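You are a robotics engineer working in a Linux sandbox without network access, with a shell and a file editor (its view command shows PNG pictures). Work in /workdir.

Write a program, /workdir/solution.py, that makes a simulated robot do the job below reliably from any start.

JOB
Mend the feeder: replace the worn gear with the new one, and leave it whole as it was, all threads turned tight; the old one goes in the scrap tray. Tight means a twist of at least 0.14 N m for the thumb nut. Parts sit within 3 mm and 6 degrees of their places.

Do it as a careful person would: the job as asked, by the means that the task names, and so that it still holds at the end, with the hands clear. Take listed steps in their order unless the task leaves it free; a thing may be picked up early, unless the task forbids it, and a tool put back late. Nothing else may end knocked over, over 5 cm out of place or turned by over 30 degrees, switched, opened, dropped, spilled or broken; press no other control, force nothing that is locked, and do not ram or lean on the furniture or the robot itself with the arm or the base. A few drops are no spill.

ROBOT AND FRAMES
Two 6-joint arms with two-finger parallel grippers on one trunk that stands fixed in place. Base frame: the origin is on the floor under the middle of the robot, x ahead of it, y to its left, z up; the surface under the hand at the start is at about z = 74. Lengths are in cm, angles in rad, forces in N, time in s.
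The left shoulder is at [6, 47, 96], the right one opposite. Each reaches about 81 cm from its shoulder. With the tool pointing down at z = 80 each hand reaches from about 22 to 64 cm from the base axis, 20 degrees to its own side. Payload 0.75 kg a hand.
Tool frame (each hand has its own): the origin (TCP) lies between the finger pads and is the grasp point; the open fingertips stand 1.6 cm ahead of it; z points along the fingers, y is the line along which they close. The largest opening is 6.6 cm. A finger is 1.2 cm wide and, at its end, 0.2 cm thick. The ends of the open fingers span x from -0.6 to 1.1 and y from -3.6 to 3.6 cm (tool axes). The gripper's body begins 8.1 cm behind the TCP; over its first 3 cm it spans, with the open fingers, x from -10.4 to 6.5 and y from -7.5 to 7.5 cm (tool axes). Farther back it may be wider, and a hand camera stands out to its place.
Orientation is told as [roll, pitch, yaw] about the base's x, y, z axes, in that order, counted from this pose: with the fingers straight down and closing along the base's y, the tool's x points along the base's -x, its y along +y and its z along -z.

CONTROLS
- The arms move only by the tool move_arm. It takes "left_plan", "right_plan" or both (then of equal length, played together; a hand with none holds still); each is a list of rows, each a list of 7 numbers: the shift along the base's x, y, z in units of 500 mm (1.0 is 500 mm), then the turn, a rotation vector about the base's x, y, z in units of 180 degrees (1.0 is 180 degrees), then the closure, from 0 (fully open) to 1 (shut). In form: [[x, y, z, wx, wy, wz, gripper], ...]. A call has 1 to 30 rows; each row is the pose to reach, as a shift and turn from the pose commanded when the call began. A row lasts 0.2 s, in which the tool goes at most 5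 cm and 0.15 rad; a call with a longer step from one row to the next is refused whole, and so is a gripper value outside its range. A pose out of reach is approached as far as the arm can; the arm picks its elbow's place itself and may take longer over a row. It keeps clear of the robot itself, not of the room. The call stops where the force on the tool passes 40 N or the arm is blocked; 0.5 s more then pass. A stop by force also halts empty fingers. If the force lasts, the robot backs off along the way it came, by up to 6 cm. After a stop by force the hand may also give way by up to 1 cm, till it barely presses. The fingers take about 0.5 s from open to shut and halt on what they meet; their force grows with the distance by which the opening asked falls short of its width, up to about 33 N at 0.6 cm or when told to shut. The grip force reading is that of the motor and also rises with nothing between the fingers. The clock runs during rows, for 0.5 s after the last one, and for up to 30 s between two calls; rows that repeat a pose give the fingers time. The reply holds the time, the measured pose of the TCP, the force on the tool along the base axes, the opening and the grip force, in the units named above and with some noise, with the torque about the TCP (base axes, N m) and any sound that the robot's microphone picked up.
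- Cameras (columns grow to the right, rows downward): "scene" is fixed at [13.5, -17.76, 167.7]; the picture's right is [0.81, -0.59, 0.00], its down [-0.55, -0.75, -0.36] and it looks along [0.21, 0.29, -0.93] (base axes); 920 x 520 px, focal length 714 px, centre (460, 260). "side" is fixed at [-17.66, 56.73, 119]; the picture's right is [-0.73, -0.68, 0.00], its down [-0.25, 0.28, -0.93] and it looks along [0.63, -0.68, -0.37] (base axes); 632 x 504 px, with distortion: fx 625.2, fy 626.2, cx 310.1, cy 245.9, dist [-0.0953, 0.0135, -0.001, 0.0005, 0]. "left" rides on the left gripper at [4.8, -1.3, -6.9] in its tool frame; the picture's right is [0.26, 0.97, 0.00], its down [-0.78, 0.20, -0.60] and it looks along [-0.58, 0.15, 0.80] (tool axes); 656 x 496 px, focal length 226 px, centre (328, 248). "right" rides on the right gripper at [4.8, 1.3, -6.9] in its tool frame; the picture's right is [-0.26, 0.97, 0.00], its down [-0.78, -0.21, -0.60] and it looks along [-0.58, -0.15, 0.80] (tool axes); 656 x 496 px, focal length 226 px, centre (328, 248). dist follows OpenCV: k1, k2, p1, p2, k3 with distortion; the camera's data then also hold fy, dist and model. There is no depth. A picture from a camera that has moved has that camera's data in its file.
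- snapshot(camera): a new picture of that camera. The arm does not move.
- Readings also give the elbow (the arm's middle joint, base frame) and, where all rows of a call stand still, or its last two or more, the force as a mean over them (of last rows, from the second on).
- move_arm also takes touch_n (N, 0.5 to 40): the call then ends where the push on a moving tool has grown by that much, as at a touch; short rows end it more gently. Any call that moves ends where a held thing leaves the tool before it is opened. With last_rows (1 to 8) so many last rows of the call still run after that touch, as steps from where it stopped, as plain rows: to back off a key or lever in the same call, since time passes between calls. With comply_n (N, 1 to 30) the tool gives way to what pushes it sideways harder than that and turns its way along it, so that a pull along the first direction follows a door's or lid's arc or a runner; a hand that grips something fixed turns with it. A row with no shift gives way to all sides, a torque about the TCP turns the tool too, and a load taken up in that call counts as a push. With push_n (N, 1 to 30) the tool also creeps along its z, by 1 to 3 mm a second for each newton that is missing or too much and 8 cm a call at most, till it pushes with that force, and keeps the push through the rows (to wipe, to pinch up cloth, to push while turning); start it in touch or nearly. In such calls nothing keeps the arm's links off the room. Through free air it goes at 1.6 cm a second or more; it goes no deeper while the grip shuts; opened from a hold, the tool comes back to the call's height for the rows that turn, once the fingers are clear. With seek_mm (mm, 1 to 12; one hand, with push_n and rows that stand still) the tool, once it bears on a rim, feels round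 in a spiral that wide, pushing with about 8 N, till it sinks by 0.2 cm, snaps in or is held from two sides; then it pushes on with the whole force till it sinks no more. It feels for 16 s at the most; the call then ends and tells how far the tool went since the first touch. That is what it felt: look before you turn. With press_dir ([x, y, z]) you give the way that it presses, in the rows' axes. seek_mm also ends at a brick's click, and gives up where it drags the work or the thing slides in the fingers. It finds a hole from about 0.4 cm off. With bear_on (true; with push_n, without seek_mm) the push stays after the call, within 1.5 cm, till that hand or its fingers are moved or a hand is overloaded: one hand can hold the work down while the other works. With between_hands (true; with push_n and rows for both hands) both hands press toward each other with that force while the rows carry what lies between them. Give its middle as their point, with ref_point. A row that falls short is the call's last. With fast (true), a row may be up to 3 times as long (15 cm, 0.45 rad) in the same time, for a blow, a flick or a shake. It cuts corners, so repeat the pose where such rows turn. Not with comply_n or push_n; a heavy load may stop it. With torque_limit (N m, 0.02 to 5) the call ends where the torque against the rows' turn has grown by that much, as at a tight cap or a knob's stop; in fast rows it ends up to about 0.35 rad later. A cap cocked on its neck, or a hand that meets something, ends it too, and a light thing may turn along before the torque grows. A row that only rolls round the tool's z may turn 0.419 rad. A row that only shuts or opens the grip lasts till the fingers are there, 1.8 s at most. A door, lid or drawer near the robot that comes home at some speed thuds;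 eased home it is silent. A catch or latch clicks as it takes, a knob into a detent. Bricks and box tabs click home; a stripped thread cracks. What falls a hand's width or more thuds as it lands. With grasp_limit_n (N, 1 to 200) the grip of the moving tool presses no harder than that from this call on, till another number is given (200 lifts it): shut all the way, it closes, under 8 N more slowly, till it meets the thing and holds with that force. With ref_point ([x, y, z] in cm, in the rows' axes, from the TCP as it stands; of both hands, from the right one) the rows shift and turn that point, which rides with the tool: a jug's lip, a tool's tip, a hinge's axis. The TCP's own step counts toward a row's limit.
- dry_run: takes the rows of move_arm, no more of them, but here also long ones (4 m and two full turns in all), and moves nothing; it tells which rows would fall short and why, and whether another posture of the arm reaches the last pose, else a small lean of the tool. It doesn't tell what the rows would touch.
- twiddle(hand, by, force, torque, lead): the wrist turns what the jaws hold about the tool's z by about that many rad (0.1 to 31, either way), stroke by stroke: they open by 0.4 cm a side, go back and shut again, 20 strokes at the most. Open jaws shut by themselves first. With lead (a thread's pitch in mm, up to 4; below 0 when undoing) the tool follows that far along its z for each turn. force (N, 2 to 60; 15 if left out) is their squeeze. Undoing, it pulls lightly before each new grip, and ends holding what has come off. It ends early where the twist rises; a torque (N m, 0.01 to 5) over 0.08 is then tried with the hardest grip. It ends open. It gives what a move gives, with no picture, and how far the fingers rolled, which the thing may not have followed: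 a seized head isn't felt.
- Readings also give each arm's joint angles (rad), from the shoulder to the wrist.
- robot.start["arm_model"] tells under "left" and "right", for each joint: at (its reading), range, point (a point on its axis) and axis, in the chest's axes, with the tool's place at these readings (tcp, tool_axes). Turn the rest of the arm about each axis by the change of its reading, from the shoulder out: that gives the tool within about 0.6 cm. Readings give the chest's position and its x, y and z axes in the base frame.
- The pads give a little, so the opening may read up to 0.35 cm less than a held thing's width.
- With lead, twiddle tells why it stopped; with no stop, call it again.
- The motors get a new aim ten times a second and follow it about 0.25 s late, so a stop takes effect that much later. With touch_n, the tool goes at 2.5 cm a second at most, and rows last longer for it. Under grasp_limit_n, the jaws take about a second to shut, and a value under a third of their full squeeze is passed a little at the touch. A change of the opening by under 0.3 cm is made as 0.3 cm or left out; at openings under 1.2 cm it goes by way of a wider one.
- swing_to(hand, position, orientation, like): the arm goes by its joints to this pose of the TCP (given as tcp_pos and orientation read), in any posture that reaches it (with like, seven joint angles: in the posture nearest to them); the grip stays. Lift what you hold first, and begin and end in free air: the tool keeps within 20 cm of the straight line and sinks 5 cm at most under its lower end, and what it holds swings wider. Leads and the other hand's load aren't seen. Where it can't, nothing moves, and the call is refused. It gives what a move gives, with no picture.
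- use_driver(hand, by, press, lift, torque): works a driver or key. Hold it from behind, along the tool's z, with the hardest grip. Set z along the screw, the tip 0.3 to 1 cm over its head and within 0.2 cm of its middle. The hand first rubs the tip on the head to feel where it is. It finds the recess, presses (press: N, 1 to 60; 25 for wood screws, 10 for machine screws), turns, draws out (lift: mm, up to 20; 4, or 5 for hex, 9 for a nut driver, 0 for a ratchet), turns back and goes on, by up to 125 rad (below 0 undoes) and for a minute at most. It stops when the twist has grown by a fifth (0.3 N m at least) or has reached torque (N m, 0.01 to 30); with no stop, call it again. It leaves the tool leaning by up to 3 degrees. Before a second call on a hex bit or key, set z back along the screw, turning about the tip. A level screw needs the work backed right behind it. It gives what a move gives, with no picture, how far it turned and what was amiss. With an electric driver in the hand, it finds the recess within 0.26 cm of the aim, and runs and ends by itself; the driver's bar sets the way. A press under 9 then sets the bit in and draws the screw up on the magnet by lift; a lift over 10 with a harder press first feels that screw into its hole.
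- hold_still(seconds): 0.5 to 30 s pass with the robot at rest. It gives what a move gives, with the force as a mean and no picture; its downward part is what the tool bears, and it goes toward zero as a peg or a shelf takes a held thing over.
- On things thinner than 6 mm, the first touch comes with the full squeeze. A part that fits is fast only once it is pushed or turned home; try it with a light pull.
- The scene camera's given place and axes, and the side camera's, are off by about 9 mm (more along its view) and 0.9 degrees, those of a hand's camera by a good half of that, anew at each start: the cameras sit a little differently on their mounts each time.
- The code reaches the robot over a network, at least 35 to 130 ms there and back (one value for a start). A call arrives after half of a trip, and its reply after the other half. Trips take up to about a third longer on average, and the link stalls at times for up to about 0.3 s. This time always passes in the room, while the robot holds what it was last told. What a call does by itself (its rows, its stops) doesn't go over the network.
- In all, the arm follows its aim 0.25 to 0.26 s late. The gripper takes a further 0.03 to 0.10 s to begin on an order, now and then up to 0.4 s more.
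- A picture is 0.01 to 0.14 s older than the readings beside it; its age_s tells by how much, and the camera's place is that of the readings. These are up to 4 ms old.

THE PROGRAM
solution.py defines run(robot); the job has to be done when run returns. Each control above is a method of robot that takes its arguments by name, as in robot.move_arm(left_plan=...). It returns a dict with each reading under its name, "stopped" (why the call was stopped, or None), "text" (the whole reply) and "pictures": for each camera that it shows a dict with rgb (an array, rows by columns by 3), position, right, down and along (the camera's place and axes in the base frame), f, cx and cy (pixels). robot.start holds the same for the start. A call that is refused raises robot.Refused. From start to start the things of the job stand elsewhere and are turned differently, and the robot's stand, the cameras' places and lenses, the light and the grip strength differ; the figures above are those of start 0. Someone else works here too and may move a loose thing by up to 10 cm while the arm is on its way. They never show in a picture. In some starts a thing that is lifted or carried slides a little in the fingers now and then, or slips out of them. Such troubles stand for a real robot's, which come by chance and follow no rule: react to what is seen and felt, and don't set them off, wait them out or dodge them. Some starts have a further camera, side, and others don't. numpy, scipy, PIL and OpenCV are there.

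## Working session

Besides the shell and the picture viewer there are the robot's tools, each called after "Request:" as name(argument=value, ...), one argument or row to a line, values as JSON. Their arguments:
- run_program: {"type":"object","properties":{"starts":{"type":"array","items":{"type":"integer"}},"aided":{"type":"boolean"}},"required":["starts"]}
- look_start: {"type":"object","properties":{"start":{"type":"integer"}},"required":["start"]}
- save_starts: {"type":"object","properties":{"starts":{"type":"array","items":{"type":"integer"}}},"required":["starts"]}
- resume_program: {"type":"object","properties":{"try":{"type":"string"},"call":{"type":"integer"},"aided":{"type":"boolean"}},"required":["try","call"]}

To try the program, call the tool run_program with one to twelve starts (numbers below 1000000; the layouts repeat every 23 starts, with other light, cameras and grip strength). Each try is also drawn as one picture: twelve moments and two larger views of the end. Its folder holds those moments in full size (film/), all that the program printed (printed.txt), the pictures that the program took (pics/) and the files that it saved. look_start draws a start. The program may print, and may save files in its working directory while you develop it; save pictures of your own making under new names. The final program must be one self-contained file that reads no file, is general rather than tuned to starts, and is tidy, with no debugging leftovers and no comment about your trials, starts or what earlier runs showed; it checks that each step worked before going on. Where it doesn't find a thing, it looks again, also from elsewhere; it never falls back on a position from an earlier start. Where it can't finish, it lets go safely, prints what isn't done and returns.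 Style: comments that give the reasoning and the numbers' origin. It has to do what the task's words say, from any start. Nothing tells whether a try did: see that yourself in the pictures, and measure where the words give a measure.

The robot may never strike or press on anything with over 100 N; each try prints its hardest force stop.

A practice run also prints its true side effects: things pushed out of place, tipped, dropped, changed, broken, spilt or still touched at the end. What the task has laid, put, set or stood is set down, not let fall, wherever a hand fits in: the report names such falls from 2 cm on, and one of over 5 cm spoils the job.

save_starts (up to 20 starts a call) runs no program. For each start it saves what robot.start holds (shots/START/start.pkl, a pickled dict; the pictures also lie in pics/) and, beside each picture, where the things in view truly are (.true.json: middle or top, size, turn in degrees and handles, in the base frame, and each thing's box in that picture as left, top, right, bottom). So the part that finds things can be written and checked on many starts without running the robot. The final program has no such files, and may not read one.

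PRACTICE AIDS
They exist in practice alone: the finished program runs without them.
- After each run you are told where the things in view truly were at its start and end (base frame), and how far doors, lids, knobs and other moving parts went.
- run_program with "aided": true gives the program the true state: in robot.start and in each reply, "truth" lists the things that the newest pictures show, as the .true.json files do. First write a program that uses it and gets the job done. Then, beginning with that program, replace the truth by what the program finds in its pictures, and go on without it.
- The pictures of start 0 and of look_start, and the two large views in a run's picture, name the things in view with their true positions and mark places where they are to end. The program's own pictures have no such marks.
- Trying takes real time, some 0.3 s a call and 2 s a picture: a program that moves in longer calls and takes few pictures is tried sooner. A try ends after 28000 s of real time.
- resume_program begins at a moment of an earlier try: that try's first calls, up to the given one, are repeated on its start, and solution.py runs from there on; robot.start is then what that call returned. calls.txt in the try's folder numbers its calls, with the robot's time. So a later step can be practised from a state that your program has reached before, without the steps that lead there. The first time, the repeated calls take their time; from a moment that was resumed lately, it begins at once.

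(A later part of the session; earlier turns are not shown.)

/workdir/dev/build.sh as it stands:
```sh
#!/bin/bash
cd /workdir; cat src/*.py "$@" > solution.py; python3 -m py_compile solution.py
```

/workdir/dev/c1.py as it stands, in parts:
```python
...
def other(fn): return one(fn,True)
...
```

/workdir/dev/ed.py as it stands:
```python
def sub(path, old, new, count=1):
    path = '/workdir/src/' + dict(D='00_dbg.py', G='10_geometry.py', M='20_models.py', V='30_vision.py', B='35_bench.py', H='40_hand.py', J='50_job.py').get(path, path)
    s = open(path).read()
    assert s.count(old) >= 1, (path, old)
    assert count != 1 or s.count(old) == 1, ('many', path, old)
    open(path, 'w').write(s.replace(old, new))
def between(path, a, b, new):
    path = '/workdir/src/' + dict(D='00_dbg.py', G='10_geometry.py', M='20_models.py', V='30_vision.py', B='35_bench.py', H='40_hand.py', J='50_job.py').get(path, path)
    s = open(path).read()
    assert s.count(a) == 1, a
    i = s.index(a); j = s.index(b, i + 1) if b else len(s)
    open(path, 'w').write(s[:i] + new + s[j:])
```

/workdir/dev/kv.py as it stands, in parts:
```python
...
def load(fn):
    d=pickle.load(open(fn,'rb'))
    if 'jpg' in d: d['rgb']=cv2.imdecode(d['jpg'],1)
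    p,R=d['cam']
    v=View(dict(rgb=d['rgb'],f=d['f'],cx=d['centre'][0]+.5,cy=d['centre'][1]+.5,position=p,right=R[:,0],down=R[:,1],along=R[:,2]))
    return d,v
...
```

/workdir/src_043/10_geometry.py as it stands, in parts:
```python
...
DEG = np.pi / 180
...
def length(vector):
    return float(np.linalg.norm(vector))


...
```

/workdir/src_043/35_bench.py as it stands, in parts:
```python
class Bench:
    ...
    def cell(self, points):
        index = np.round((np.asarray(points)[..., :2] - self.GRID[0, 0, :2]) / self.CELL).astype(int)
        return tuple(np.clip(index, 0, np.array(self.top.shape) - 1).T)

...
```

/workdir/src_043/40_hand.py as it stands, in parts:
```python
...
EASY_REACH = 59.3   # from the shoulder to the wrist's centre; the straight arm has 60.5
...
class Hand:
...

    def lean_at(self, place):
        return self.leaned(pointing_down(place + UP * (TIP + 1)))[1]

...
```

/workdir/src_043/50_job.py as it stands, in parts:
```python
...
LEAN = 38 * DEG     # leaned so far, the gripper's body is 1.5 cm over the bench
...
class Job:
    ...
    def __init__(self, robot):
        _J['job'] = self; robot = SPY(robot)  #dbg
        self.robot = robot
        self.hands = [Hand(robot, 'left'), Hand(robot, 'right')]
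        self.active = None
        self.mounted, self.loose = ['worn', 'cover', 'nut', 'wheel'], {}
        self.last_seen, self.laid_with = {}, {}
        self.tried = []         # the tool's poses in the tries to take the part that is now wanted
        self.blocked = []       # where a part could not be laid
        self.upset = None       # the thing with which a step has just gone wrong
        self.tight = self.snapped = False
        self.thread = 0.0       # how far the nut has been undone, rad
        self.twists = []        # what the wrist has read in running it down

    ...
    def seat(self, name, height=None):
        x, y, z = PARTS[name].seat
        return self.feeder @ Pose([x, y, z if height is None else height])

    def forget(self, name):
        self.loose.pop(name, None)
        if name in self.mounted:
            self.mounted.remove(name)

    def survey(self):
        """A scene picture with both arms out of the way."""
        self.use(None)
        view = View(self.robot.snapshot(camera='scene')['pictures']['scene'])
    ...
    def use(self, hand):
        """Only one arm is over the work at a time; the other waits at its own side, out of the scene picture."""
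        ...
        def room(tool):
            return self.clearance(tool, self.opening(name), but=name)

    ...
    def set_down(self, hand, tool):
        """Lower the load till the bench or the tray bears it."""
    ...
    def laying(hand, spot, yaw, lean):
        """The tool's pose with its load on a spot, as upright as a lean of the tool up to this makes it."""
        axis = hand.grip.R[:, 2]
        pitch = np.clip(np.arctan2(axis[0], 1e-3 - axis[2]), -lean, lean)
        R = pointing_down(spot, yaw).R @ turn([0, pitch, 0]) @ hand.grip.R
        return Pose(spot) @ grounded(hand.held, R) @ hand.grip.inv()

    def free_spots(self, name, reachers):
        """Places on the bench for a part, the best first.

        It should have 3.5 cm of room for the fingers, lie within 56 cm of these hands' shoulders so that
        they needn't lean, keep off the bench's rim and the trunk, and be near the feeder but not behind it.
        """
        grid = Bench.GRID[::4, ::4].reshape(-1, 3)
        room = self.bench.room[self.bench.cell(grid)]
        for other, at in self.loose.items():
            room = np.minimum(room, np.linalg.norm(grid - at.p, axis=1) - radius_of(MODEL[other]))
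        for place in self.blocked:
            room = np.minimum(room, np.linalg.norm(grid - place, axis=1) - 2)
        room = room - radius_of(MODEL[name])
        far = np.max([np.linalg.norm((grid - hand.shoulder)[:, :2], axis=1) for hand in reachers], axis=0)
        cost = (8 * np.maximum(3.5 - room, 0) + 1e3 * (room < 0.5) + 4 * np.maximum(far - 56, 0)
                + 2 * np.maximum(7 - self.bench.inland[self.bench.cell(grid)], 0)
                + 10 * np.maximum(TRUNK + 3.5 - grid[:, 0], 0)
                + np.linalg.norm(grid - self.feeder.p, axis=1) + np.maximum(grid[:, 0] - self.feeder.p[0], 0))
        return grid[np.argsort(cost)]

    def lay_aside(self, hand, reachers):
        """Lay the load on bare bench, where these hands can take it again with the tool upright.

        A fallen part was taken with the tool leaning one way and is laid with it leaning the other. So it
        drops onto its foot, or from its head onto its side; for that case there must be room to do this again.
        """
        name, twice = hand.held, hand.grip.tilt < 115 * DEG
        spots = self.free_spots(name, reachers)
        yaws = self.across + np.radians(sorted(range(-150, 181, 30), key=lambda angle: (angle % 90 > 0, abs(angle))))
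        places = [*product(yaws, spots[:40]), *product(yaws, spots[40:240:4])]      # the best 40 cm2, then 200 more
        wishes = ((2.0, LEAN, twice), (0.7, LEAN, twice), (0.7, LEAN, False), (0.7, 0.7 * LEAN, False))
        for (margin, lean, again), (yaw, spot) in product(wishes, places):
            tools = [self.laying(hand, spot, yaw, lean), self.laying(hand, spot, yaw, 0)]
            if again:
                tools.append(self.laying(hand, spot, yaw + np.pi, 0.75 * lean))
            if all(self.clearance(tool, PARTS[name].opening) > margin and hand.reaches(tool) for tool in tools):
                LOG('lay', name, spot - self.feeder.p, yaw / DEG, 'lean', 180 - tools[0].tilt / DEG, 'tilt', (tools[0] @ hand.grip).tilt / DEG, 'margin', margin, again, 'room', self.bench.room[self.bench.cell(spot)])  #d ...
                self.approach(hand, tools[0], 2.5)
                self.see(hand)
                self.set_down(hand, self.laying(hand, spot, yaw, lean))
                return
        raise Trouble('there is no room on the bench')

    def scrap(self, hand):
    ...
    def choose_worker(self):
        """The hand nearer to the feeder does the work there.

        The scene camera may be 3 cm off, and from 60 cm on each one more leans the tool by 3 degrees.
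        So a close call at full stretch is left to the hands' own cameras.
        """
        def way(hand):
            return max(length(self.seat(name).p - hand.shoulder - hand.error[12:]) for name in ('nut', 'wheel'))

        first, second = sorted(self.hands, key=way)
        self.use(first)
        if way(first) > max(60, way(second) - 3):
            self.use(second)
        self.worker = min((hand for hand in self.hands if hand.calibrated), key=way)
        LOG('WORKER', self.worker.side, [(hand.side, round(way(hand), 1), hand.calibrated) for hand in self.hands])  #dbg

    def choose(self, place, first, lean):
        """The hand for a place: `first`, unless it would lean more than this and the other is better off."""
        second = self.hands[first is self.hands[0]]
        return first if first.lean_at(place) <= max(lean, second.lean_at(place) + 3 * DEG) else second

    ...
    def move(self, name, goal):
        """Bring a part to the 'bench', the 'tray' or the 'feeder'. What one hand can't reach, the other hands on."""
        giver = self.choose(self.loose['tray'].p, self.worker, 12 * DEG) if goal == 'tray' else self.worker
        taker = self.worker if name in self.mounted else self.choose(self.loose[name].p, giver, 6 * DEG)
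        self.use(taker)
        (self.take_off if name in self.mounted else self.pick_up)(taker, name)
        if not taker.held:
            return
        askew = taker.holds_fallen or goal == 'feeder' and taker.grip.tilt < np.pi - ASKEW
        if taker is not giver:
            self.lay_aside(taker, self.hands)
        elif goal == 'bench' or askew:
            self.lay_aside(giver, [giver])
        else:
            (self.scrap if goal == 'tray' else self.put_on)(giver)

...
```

View /workdir/runs/043_start2028/film.png

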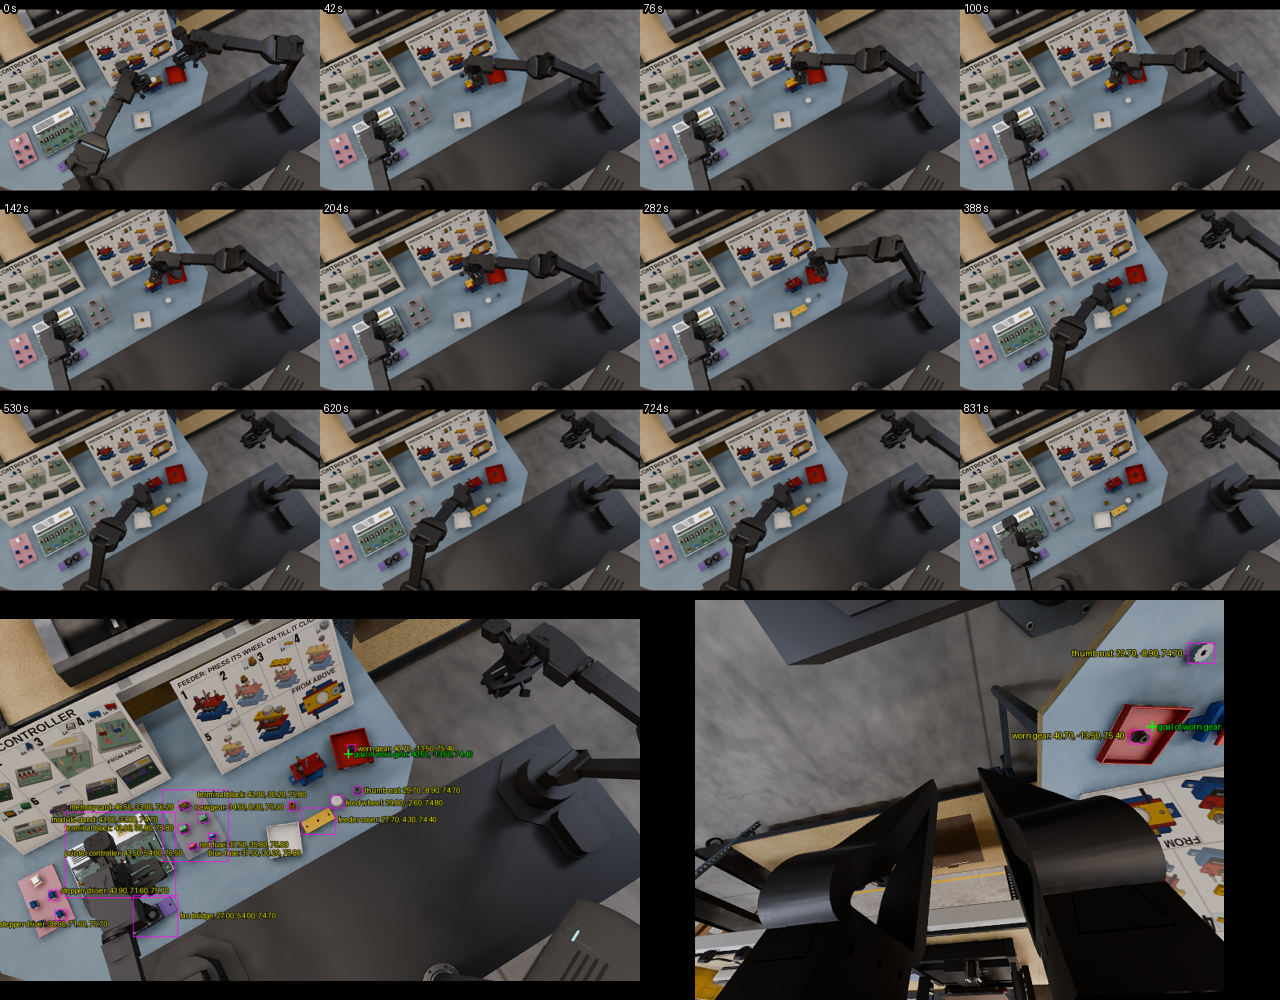

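Request:
run_program(
  starts=[2028],
  aided=true,
)

```text
start 2028: the program ran to its end; ended at 819 s after 850 calls; force stops 0; side effects: none; picture: runs/044_start2028/film.png
truly, at the start (base frame, cm): new gear middle [27.4, 14.5, 75.4], turned -111.0 degrees; feeder cover middle [41.0, 0.0, 81.6], turned -90.0 degrees; thumb nut middle [41.0, -3.3, 82.7], turned -90.0 degrees; feed wheel middle [41.0, 0.0, 83.2], turned -90.0 degrees; worn gear middle [41.0, 0.0, 80.0], turned -90.0 degrees; scrap tray top [40.6, -13.6, 74.4], turned -106.0 degrees; spares dish middle [27.4, 14.5, 74.6], turned -111.0 degrees; blue fuse middle [37.5, 30.2, 75.8], turned -90.0 degrees; terminal block middle [43.0, 30.2, 75.8], turned -90.0 degrees; scrap tray middle [40.6, -13.6, 75.1], turned -106.0 degrees; red fuse middle [37.5, 35.8, 75.8], turned -90.0 degrees; module stand middle [43.0, 33.0, 74.7], turned -90.0 degrees; terminal block middle [43.0, 35.8, 75.8], turned -90.0 degrees; memory card middle [48.5, 33.0, 76.2], turned -90.0 degrees; feeder leaflet middle [61.7, -0.4, 87.3], turned -90.0 degrees
truly, at the end (base frame, cm): new gear middle [37.6, 14.0, 75.0], turned -112.0 degrees; feeder cover middle [27.7, 4.3, 74.4], turned -90.0 degrees; thumb nut middle [29.6, -8.8, 74.7], turned 84.0 degrees; feed wheel middle [29.8, -2.4, 74.8], turned -90.0 degrees; worn gear middle [40.5, -13.5, 75.4], turned -92.0 degrees; scrap tray top [40.6, -13.6, 74.4], turned -106.0 degrees; fan bridge middle [27.0, 54.0, 74.7], turned -87.0 degrees; red fuse middle [37.5, 35.8, 75.8], turned -90.0 degrees; blue fuse middle [37.5, 30.2, 75.8], turned -90.0 degrees; terminal block middle [43.0, 35.8, 75.8], turned -90.0 degrees; printer controller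 middle [43.5, 54.0, 76.5], turned -90.0 degrees; terminal block middle [43.0, 30.2, 75.8], turned -90.0 degrees; module stand middle [43.0, 33.0, 74.7], turned -90.0 degrees; memory card middle [48.5, 33.0, 76.2], turned -90.0 degrees; stepper driver middle [38.5, 71.6, 75.7], turned -86.0 degrees; stepper driver middle [43.9, 71.6, 75.7], turned -98.0 degrees
Not finished: all tries to put on the new gear have failed.
Not done: put on the new gear; put on the cover; put on the thumb nut; fasten the thumb nut; put on the feed wheel; fasten the feed wheel
```

```bash
cd /workdir; grep -n "^MOVE\|^lay\|^stance\|^spot\|WORKER\|MISHAP\|^fingers\|^feeder" runs/044_start2028/log.txt | cut -c1-190 | head -70; python3 - <<'EOF'
import pickle,glob
for f in sorted(glob.glob('/workdir/runs/044_start2028/k*.pkl')):
    d=pickle.load(open(f,'rb'))
    if 'error' in d and ('calib' in f or 'new' in f): print(f.split('/')[-1], d['side'], (d['error'][:6]*57.3).round(1), d['error'][12:].round(2), d['q'].round(2))
EOF
```

```text
2:feeder 0.78 [41.36 -1.4  74.  ] -0.51
6:fingers right 0.98 89 [ 0.69 -0.2  -0.57 -0.   -0.    0.01]
9:fingers right 0.99 81 [ 0.01 -0.01 -0.03  0.   -0.    0.  ]
12:WORKER right [('left', 64.2, False), ('right', 60.1, True)]
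13:MOVE take off wheel #10
42:lay wheel [-11.36  -2.6    0.  ] -90.51 lean 0.39 tilt 0.00 margin 2.00 False room 7.32
69:spot wheel 1.58 tilt 0.00 [-11.28  -2.32  -0.03] moved [ 0.    0.06 -0.03]
71:MOVE take off nut #57
127:lay nut [-11.36  -8.6    0.  ] -90.51 lean 0.13 tilt 0.00 margin 2.00 False room 5.55
156:spot nut 1.82 tilt 0.00 [-11.46  -8.64  -0.01] moved [-0.04  0.04 -0.01]
158:MOVE take off cover #163
182:lay cover [-13.36   4.4    0.  ] -90.51 lean 0.32 tilt 0.00 margin 2.00 False room 5.06
206:spot cover 1.88 tilt 0.00 [-13.33   4.37   0.01] moved [0.07 0.02 0.01]
208:MOVE scrap worn #205
242:stance worn yaw -90.51 lean 0.08 to axis 0.08 room 1.99 cost 0.01
251:spot tray 1.95 tilt 0.00 [ -0.47 -13.58  -0.17] moved [ 0.08  0.   -0.17]
252:stance worn yaw -90.51 lean 0.73 to axis 0.73 room 2.00 cost 0.15
274:spot worn 1.78 tilt 0.00 [ -0.5  -13.5    0.25] moved [-0.01  0.17  0.01]
276:MOVE put on new #258
277:fingers left 0.99 88 [ 0.86 -0.41 -0.85 -0.    0.    0.  ]
280:fingers left 0.90 73 [-0.03 -0.01  0.07  0.    0.   -0.  ]
283:stance new yaw -90.51 lean 0.00 to axis 0.00 room 4.51 cost 0.00
292:spot new 1.65 tilt 0.00 [-13.63  14.45   0.39] moved [-0.25 -0.13 -0.01]
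307:spot new 1.73 tilt 0.00 [-13.66  14.4    0.39] moved [-0.03 -0.06 -0.  ]
318:lay new [-3.36 14.4   0.  ] -90.51 lean 0.55 tilt 0.00 margin 2.00 False room 4.74
342:spot new 1.64 tilt 0.00 [-3.28 14.35  0.02] moved [ 0.05 -0.03  0.02]
344:MOVE put on new #302
345:stance new yaw -90.51 lean 0.00 to axis 0.00 room 3.12 cost 0.00
354:spot new 1.64 tilt 0.00 [-3.27 14.35  0.04] moved [0.   0.   0.02]
369:spot new 1.67 tilt 0.00 [-3.31 14.34  0.1 ] moved [-0.04 -0.01  0.06]
383:lay new [-3.36 14.4   0.  ] -90.51 lean 0.11 tilt 0.00 margin 2.00 False room 4.74
407:spot new 1.60 tilt 0.00 [-3.3  14.34  0.06] moved [ 0.06 -0.05  0.06]
409:MOVE put on new #340
410:stance new yaw -90.51 lean 0.00 to axis 0.00 room 3.16 cost 0.00
419:spot new 1.56 tilt 0.00 [-3.29 14.36  0.11] moved [0.01 0.02 0.05]
434:spot new 1.72 tilt 0.00 [-3.34 14.35  0.19] moved [-0.04 -0.01  0.08]
447:lay new [-3.36 14.4   0.  ] -90.51 lean 0.43 tilt 0.00 margin 2.00 False room 4.74
471:spot new 1.59 tilt 0.00 [-3.44 14.46  0.07] moved [-0.02  0.01  0.07]
473:MOVE put on new #377
474:stance new yaw -90.51 lean 0.00 to axis 0.00 room 3.17 cost 0.00
483:spot new 1.61 tilt 0.00 [-3.43 14.49  0.11] moved [0.01 0.03 0.04]
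498:spot new 1.68 tilt 0.00 [-3.46 14.48  0.18] moved [-0.04 -0.02  0.07]
509:lay new [-3.36 14.4   0.  ] -90.51 lean 0.26 tilt 0.00 margin 2.00 False room 4.74
533:spot new 1.60 tilt 0.00 [-3.28 14.33  0.09] moved [ 0.03 -0.07  0.09]
535:MOVE put on new #412
536:stance new yaw -90.51 lean 0.00 to axis 0.00 room 3.19 cost 0.00
545:spot new 1.63 tilt 0.00 [-3.26 14.36  0.14] moved [0.03 0.04 0.06]
560:spot new 1.63 tilt 0.00 [-3.27 14.35  0.19] moved [-0.01 -0.01  0.04]
571:lay new [-3.36 14.4   0.  ] -90.51 lean 0.24 tilt 0.00 margin 2.00 False room 4.74
595:spot new 1.68 tilt 0.00 [-3.5  14.42  0.06] moved [ 0.02 -0.07  0.06]
597:MOVE put on new #447
598:stance new yaw -90.51 lean 0.00 to axis 0.00 room 3.16 cost 0.00
607:spot new 1.58 tilt 0.00 [-3.5  14.41  0.1 ] moved [ 0.   -0.01  0.03]
622:spot new 1.70 tilt 0.00 [-3.52 14.4   0.17] moved [-0.02 -0.01  0.07]
633:lay new [-3.36 14.4   0.  ] -90.51 lean 0.57 tilt 0.00 margin 2.00 False room 4.74
657:spot new 1.62 tilt 0.00 [-3.52 14.53  0.08] moved [-0.02  0.04  0.08]
659:MOVE put on new #482
660:stance new yaw -90.51 lean 0.00 to axis 0.00 room 3.18 cost 0.00
669:spot new 1.61 tilt 0.00 [-3.51 14.53  0.1 ] moved [0.01 0.   0.03]
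685:spot new 1.67 tilt 0.00 [-3.56 14.53  0.2 ] moved [-0.05  0.    0.1 ]
695:lay new [-3.36 14.4   0.  ] -90.51 lean 0.20 tilt 0.00 margin 2.00 False room 4.74
719:spot new 1.64 tilt 0.00 [-3.34 14.31  0.07] moved [-0.06  0.03  0.07]
721:MOVE put on new #517
722:stance new yaw -90.51 lean 0.00 to axis 0.00 room 3.17 cost 0.00
731:spot new 1.61 tilt 0.00 [-3.34 14.33  0.12] moved [0.   0.02 0.06]
746:spot new 1.70 tilt 0.00 [-3.35 14.33  0.2 ] moved [-0.02 -0.01  0.08]
757:lay new [-3.36 14.4   0.  ] -90.51 lean 0.21 tilt 0.00 margin 2.00 False room 4.74
781:spot new 1.63 tilt 0.00 [-3.31 14.23  0.07] moved [ 0.06 -0.11  0.07]
783:MOVE put on new #552
784:stance new yaw -90.51 lean 0.00 to axis 0.00 room 3.17 cost 0.00
k002_calib.pkl right [-0.5  0.   0.1  0.7 -0.  -1.8] [ 0.01 -1.16 -0.02] [1.   0.72 0.94 0.   1.49 1.  ]
k003_calib.pkl right [-1.4 -0.2  0.2  0.8 -0.  -2.8] [-0.56 -0.69 -0.16] [ 0.99  0.85  0.85 -0.01  1.44  1.01]
k020_calib.pkl left [ 0.7 -0.2 -0.1  0.1  0.2 -0.7] [ 0.44 -0.87  0.05] [ 1.03  0.87  0.66 -0.    1.61  1.03]
k021_calib.pkl left [ 0.2 -0.2 -0.1  0.7  0.4 -1. ] [ 0.52 -1.02  0.12] [ 0.98  0.87  0.81 -0.    1.46  1.  ]
k022_new_pick_up.pkl left [ 0.2 -0.2 -0.1  0.7  0.4 -1. ] [ 0.52 -1.02  0.12] [ 0.99  0.4   1.91 -0.01  0.82 -0.56]
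k023_new_pick_up.pkl left [ 0.2 -0.2 -0.1  0.7  0.4 -1. ] [ 0.52 -1.02  0.12] [ 1.    0.46  1.92 -0.01  0.76 -0.56]
k024_new_lay_aside.pkl left [ 1.6 -0.3  0.8  1.   0.1  0.6] [ 1.95 -0.29  0.51] [ 0.81  0.59  1.63 -0.01  0.9  -0.76]
k025_new_set_down.pkl left [ 1.6 -0.2  0.8  1.   0.1  0.6] [ 1.93 -0.28  0.54] [ 0.81  0.58  1.63  0.    0.92 -0.76]
k026_new_pick_up.pkl left [ 1.7 -0.2  0.8  0.9  0.1  0.6] [ 1.93 -0.27  0.55] [ 0.81  0.57  1.62 -0.02  0.93 -0.74]
k027_new_pick_up.pkl left [ 1.6 -0.2  0.7  1.   0.2  0.6] [ 1.94 -0.29  0.58] [ 0.82  0.62  1.62 -0.01  0.88 -0.74]
k028_new_lay_aside.pkl left [ 1.6 -0.2  0.8  1.   0.2  0.6] [ 1.96 -0.28  0.62] [ 0.82  0.6   1.62 -0.02  0.9  -0.75]
k029_new_set_down.pkl left [ 1.6 -0.2  0.8  1.   0.2  0.6] [ 1.96 -0.28  0.62] [ 0.82  0.58  1.63 -0.01  0.9  -0.75]
k030_new_pick_up.pkl left [ 1.6 -0.2  0.8  0.9  0.2  0.6] [ 1.96 -0.28  0.61] [ 0.82  0.57  1.62 -0.02  0.93 -0.74]
k031_new_pick_up.pkl left [ 1.6 -0.2  0.8  1.   0.2  0.6] [ 1.97 -0.27  0.62] [ 0.82  0.62  1.63 -0.02  0.88 -0.74]
k032_new_lay_aside.pkl left [ 1.6 -0.2  0.8  1.   0.2  0.6] [ 1.98 -0.27  0.64] [ 0.82  0.6   1.63 -0.01  0.89 -0.74]
k033_new_set_down.pkl left [ 1.6 -0.2  0.8  1.   0.2  0.6] [ 1.95 -0.29  0.63] [ 0.82  0.58  1.63 -0.01  0.92 -0.75]
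k034_new_pick_up.pkl left [ 1.6 -0.2  0.8  1.   0.2  0.6] [ 1.96 -0.29  0.62] [ 0.82  0.57  1.63 -0.02  0.92 -0.74]
k035_new_pick_up.pkl left [ 1.6 -0.2  0.8  1.   0.3  0.6] [ 1.97 -0.28  0.65] [ 0.82  0.61  1.64 -0.02  0.87 -0.74]
k036_new_lay_aside.pkl left [ 1.6 -0.2  0.8  1.   0.3  0.6] [ 1.96 -0.29  0.65] [ 0.82  0.6   1.62 -0.02  0.88 -0.74]
k037_new_set_down.pkl left [ 1.6 -0.2  0.8  1.   0.3  0.6] [ 1.98 -0.28  0.66] [ 0.82  0.58  1.63 -0.01  0.91 -0.75]
k038_new_pick_up.pkl left [ 1.6 -0.2  0.8  0.9  0.3  0.6] [ 1.98 -0.28  0.66] [ 0.82  0.57  1.62 -0.02  0.92 -0.75]
k039_new_pick_up.pkl left [ 1.6 -0.2  0.9  1.   0.3  0.6] [ 2.   -0.28  0.68] [ 0.82  0.62  1.63 -0.02  0.88 -0.75]
k040_new_lay_aside.pkl left [ 1.6 -0.2  0.8  0.9  0.3  0.6] [ 1.99 -0.28  0.69] [ 0.82  0.6   1.62 -0.01  0.89 -0.75]
k041_new_set_down.pkl left [ 1.6 -0.2  0.9  0.9  0.3  0.6] [ 1.99 -0.29  0.68] [ 0.82  0.57  1.63 -0.01  0.91 -0.75]
k042_new_pick_up.pkl left [ 1.6 -0.2  0.8  0.9  0.3  0.6] [ 1.99 -0.29  0.68] [ 0.82  0.57  1.62 -0.02  0.92 -0.74]
k043_new_pick_up.pkl left [ 1.6 -0.1  0.8  0.9  0.2  0.6] [ 1.97 -0.27  0.74] [ 0.82  0.61  1.64 -0.01  0.87 -0.74]
k044_new_lay_aside.pkl left [ 1.6 -0.1  0.8  0.9  0.3  0.6] [ 1.95 -0.28  0.74] [ 0.82  0.61  1.62 -0.01  0.88 -0.75]
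k045_new_set_down.pkl left [ 1.6 -0.1  0.8  0.9  0.3  0.6] [ 1.95 -0.29  0.73] [ 0.82  0.58  1.63 -0.    0.9  -0.75]
k046_new_pick_up.pkl left [ 1.6 -0.1  0.8  0.9  0.2  0.6] [ 1.98 -0.27  0.75] [ 0.82  0.57  1.63 -0.02  0.92 -0.74]
k047_new_pick_up.pkl left [ 1.6 -0.   0.7  1.   0.2  0.6] [ 1.96 -0.25  0.77] [ 0.82  0.61  1.64 -0.02  0.86 -0.74]
k048_new_lay_aside.pkl left [ 1.6 -0.1  0.7  1.   0.3  0.6] [ 1.96 -0.25  0.77] [ 0.82  0.6   1.63 -0.02  0.89 -0.74]
k049_new_set_down.pkl left [ 1.6 -0.1  0.7  1.   0.3  0.6] [ 1.96 -0.25  0.77] [ 0.82  0.58  1.63 -0.01  0.91 -0.75]
k050_new_pick_up.pkl left [ 1.6 -0.1  0.7  1.   0.2  0.6] [ 1.99 -0.24  0.77] [ 0.82  0.58  1.61 -0.02  0.93 -0.74]
k051_new_pick_up.pkl left [1.6 0.  0.7 1.  0.2 0.6] [ 1.96 -0.23  0.79] [ 0.82  0.62  1.63 -0.02  0.88 -0.74]
k052_new_lay_aside.pkl left [1.6 0.  0.7 1.  0.3 0.6] [ 1.95 -0.23  0.8 ] [ 0.82  0.6   1.62 -0.01  0.89 -0.74]
k053_new_set_down.pkl left [1.5 0.  0.6 1.  0.3 0.5] [ 1.9  -0.26  0.79] [ 0.82  0.58  1.63 -0.01  0.91 -0.75]
k054_new_pick_up.pkl left [1.5 0.  0.6 1.  0.3 0.4] [ 1.87 -0.29  0.79] [ 0.82  0.58  1.61 -0.02  0.93 -0.74]
k055_new_pick_up.pkl left [1.5 0.  0.6 1.  0.3 0.4] [ 1.87 -0.28  0.79] [ 0.82  0.62  1.63 -0.01  0.88 -0.74]
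k056_new_lay_aside.pkl left [ 1.5 -0.   0.6  1.   0.3  0.4] [ 1.89 -0.27  0.79] [ 0.82  0.6   1.63 -0.01  0.88 -0.75]
k057_new_set_down.pkl left [1.5 0.  0.6 1.  0.3 0.4] [ 1.89 -0.26  0.8 ] [ 0.82  0.58  1.63 -0.01  0.91 -0.75]
k058_new_pick_up.pkl left [1.5 0.  0.6 1.  0.3 0.5] [ 1.91 -0.26  0.8 ] [ 0.82  0.58  1.61 -0.02  0.93 -0.74]
k059_new_pick_up.pkl left [1.5 0.1 0.6 1.  0.3 0.4] [ 1.89 -0.25  0.81] [ 0.82  0.62  1.63 -0.02  0.87 -0.74]
k060_new_lay_aside.pkl left [1.5 0.  0.6 1.  0.3 0.5] [ 1.89 -0.25  0.81] [ 0.82  0.6   1.63 -0.02  0.88 -0.74]
k061_new_set_down.pkl left [1.5 0.1 0.6 1.  0.3 0.5] [ 1.9  -0.25  0.81] [ 0.82  0.59  1.62 -0.02  0.92 -0.74]
k062_new_pick_up.pkl left [1.5 0.1 0.6 1.  0.2 0.5] [ 1.92 -0.25  0.81] [ 0.82  0.58  1.61 -0.02  0.93 -0.74]
k063_new_pick_up.pkl left [1.5 0.  0.6 1.  0.3 0.5] [ 1.93 -0.25  0.81] [ 0.82  0.63  1.61 -0.02  0.89 -0.74]
k064_new_lay_aside.pkl left [1.5 0.  0.6 1.  0.3 0.5] [ 1.92 -0.25  0.81] [ 0.82  0.61  1.62 -0.02  0.89 -0.74]
k065_new_set_down.pkl left [1.5 0.  0.6 1.  0.3 0.5] [ 1.91 -0.26  0.81] [ 0.82  0.59  1.62 -0.01  0.91 -0.74]
k066_new_pick_up.pkl left [1.5 0.  0.6 1.  0.3 0.5] [ 1.92 -0.25  0.81] [ 0.82  0.57  1.62 -0.02  0.92 -0.74]
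k067_new_pick_up.pkl left [1.5 0.1 0.6 1.  0.3 0.4] [ 1.89 -0.25  0.84] [ 0.82  0.62  1.63 -0.02  0.87 -0.74]
k068_new_lay_aside.pkl left [1.5 0.1 0.6 1.  0.3 0.5] [ 1.89 -0.25  0.84] [ 0.82  0.6   1.63 -0.02  0.89 -0.74]
k069_new_set_down.pkl left [1.5 0.1 0.5 1.  0.3 0.4] [ 1.86 -0.26  0.83] [ 0.82  0.58  1.63 -0.01  0.92 -0.74]
k070_new_pick_up.pkl left [1.5 0.1 0.5 1.  0.3 0.4] [ 1.86 -0.27  0.83] [ 0.82  0.57  1.62 -0.02  0.92 -0.74]
k071_new_pick_up.pkl left [1.5 0.2 0.5 1.  0.3 0.4] [ 1.84 -0.26  0.86] [ 0.82  0.61  1.64 -0.02  0.87 -0.73]
k072_new_lay_aside.pkl left [1.4 0.2 0.5 1.  0.3 0.4] [ 1.84 -0.27  0.86] [ 0.82  0.6   1.62 -0.02  0.89 -0.74]
k073_new_set_down.pkl left [1.5 0.2 0.5 1.  0.3 0.4] [ 1.83 -0.27  0.85] [ 0.82  0.58  1.63 -0.01  0.89 -0.75]
k074_new_pick_up.pkl left [1.5 0.2 0.5 0.9 0.3 0.4] [ 1.83 -0.28  0.86] [ 0.82  0.58  1.61 -0.02  0.92 -0.74]
k075_new_pick_up.pkl left [1.4 0.2 0.5 0.9 0.3 0.4] [ 1.82 -0.27  0.87] [ 0.82  0.62  1.62 -0.02  0.88 -0.74]
k076_new_lay_aside.pkl left [1.4 0.2 0.5 1.  0.3 0.4] [ 1.82 -0.27  0.88] [ 0.82  0.59  1.64 -0.01  0.87 -0.75]
k077_new_set_down.pkl left [1.4 0.2 0.5 0.9 0.2 0.4] [ 1.83 -0.26  0.89] [ 0.82  0.58  1.62 -0.01  0.91 -0.75]
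k078_new_pick_up.pkl left [1.5 0.2 0.5 0.9 0.2 0.4] [ 1.84 -0.26  0.88] [ 0.82  0.58  1.61 -0.02  0.93 -0.74]
k079_new_pick_up.pkl left [1.5 0.2 0.6 0.9 0.2 0.5] [ 1.86 -0.26  0.89] [ 0.82  0.62  1.63 -0.01  0.87 -0.74]
k080_new_lay_aside.pkl left [1.5 0.2 0.6 1.  0.2 0.4] [ 1.85 -0.27  0.89] [ 0.82  0.6   1.63 -0.02  0.89 -0.74]
k081_new_set_down.pkl left [1.5 0.2 0.6 1.  0.2 0.4] [ 1.87 -0.26  0.9 ] [ 0.82  0.58  1.62 -0.01  0.92 -0.75]
k082_new_pick_up.pkl left [1.5 0.2 0.6 0.9 0.2 0.4] [ 1.88 -0.26  0.9 ] [ 0.82  0.58  1.61 -0.02  0.93 -0.75]
k083_new_pick_up.pkl left [1.5 0.2 0.6 0.9 0.2 0.5] [ 1.88 -0.27  0.92] [ 0.82  0.62  1.63 -0.02  0.88 -0.74]
k084_new_lay_aside.pkl left [1.5 0.2 0.6 0.9 0.2 0.5] [ 1.89 -0.26  0.92] [ 0.82  0.6   1.63 -0.02  0.89 -0.74]
k085_new_set_down.pkl left [1.5 0.2 0.6 0.9 0.2 0.5] [ 1.89 -0.26  0.91] [ 0.82  0.58  1.63 -0.01  0.9  -0.75]
```

```bash
cd /workdir/dev; cat > e45.py <<'EOF'
from ed import *
sub('H', """    def lean_at(self, place):
""", """    def way_to(self, places):
        \"\"\"How far places are from the shoulder, seen from above.\"\"\"
        return np.linalg.norm((places - self.shoulder - self.error[12:])[..., :2], axis=-1)

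    def lean_at(self, place):
""")
sub('J', """        The scene camera may be 3 cm off, and from 60 cm on each one more leans the tool by 3 degrees.
""", """        The scene camera may be 3 cm off, and from 59 cm on each one more leans the tool by 3 degrees.
""")
sub('J', """            return max(length(self.seat(name).p - hand.shoulder - hand.error[12:]) for name in ('nut', 'wheel'))
""", """            return max(hand.way_to(self.seat(name).p) for name in ('nut', 'wheel'))
""")
sub('J', "if way(first) > max(60, way(second) - 3):", "if way(first) > max(EASY_REACH, way(second) - 3):")
sub('J', """        far = np.max([np.linalg.norm((grid - hand.shoulder)[:, :2], axis=1) for hand in reachers], axis=0)
""", """        far = np.max([hand.way_to(grid) for hand in reachers], axis=0)
""")
sub('J', """        self.last_seen, self.laid_with = {}, {}
""", """        self.last_seen, self.laid_with = {}, {}
        self.laid_for = {}      # the hands that are to take a part from where it has been laid
""")
sub('J', """        self.loose.pop(name, None)
        if name in self.mounted:
""", """        self.loose.pop(name, None)
        self.laid_for.pop(name, None)
        if name in self.mounted:
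""")
sub('J', """        drops onto its foot, or from its head onto its side; for that case there must be room to do this again.
""", """        drops onto its foot, or from its head onto its side; for that case there must be room to do this again.
        On a crowded bench less will do, down to a spot that takes a lean of 25 degrees to reach.
""")
sub('J', """        wishes = ((2.0, LEAN, twice), (0.7, LEAN, twice), (0.7, LEAN, False), (0.7, 0.7 * LEAN, False))
        for (margin, lean, again), (yaw, spot) in product(wishes, places):
""", """        wishes = ((2.0, LEAN, twice, 0), (0.7, LEAN, twice, 0), (0.7, LEAN, False, 3), (0.7, 0.7 * LEAN, False, 9))
        for (margin, lean, again, stretch), (yaw, spot) in product(wishes, places):
            if any(other.way_to(spot) > EASY_REACH + stretch for other in reachers):
                continue
""")
sub('J', """'margin', margin, again, 'room', self.bench.room[self.bench.cell(spot)])  #dbg""", """'margin', margin, again, 'room', self.bench.room[self.bench.cell(spot)], 'ways', np.array([other.way_to(spot) for other in reachers]))  #dbg""")
sub('J', """                self.set_down(hand, self.laying(hand, spot, yaw, lean))
                return
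""", """                self.set_down(hand, self.laying(hand, spot, yaw, lean))
                self.laid_for[name] = reachers
                return
""")
sub('J', """        taker = self.worker if name in self.mounted else self.choose(self.loose[name].p, giver, 6 * DEG)
        self.use(taker)
""", """        if name in self.mounted:
            taker = self.worker
        else:
            taker = giver if giver in self.laid_for.get(name, ()) else self.choose(self.loose[name].p, giver, 6 * DEG)
        self.use(taker)
""")
EOF
python3 e45.py; cd ..; dev/build.sh; awk 'length>120 && !/#dbg/' src/[1-5]*.py
```

```text
(no output)
```

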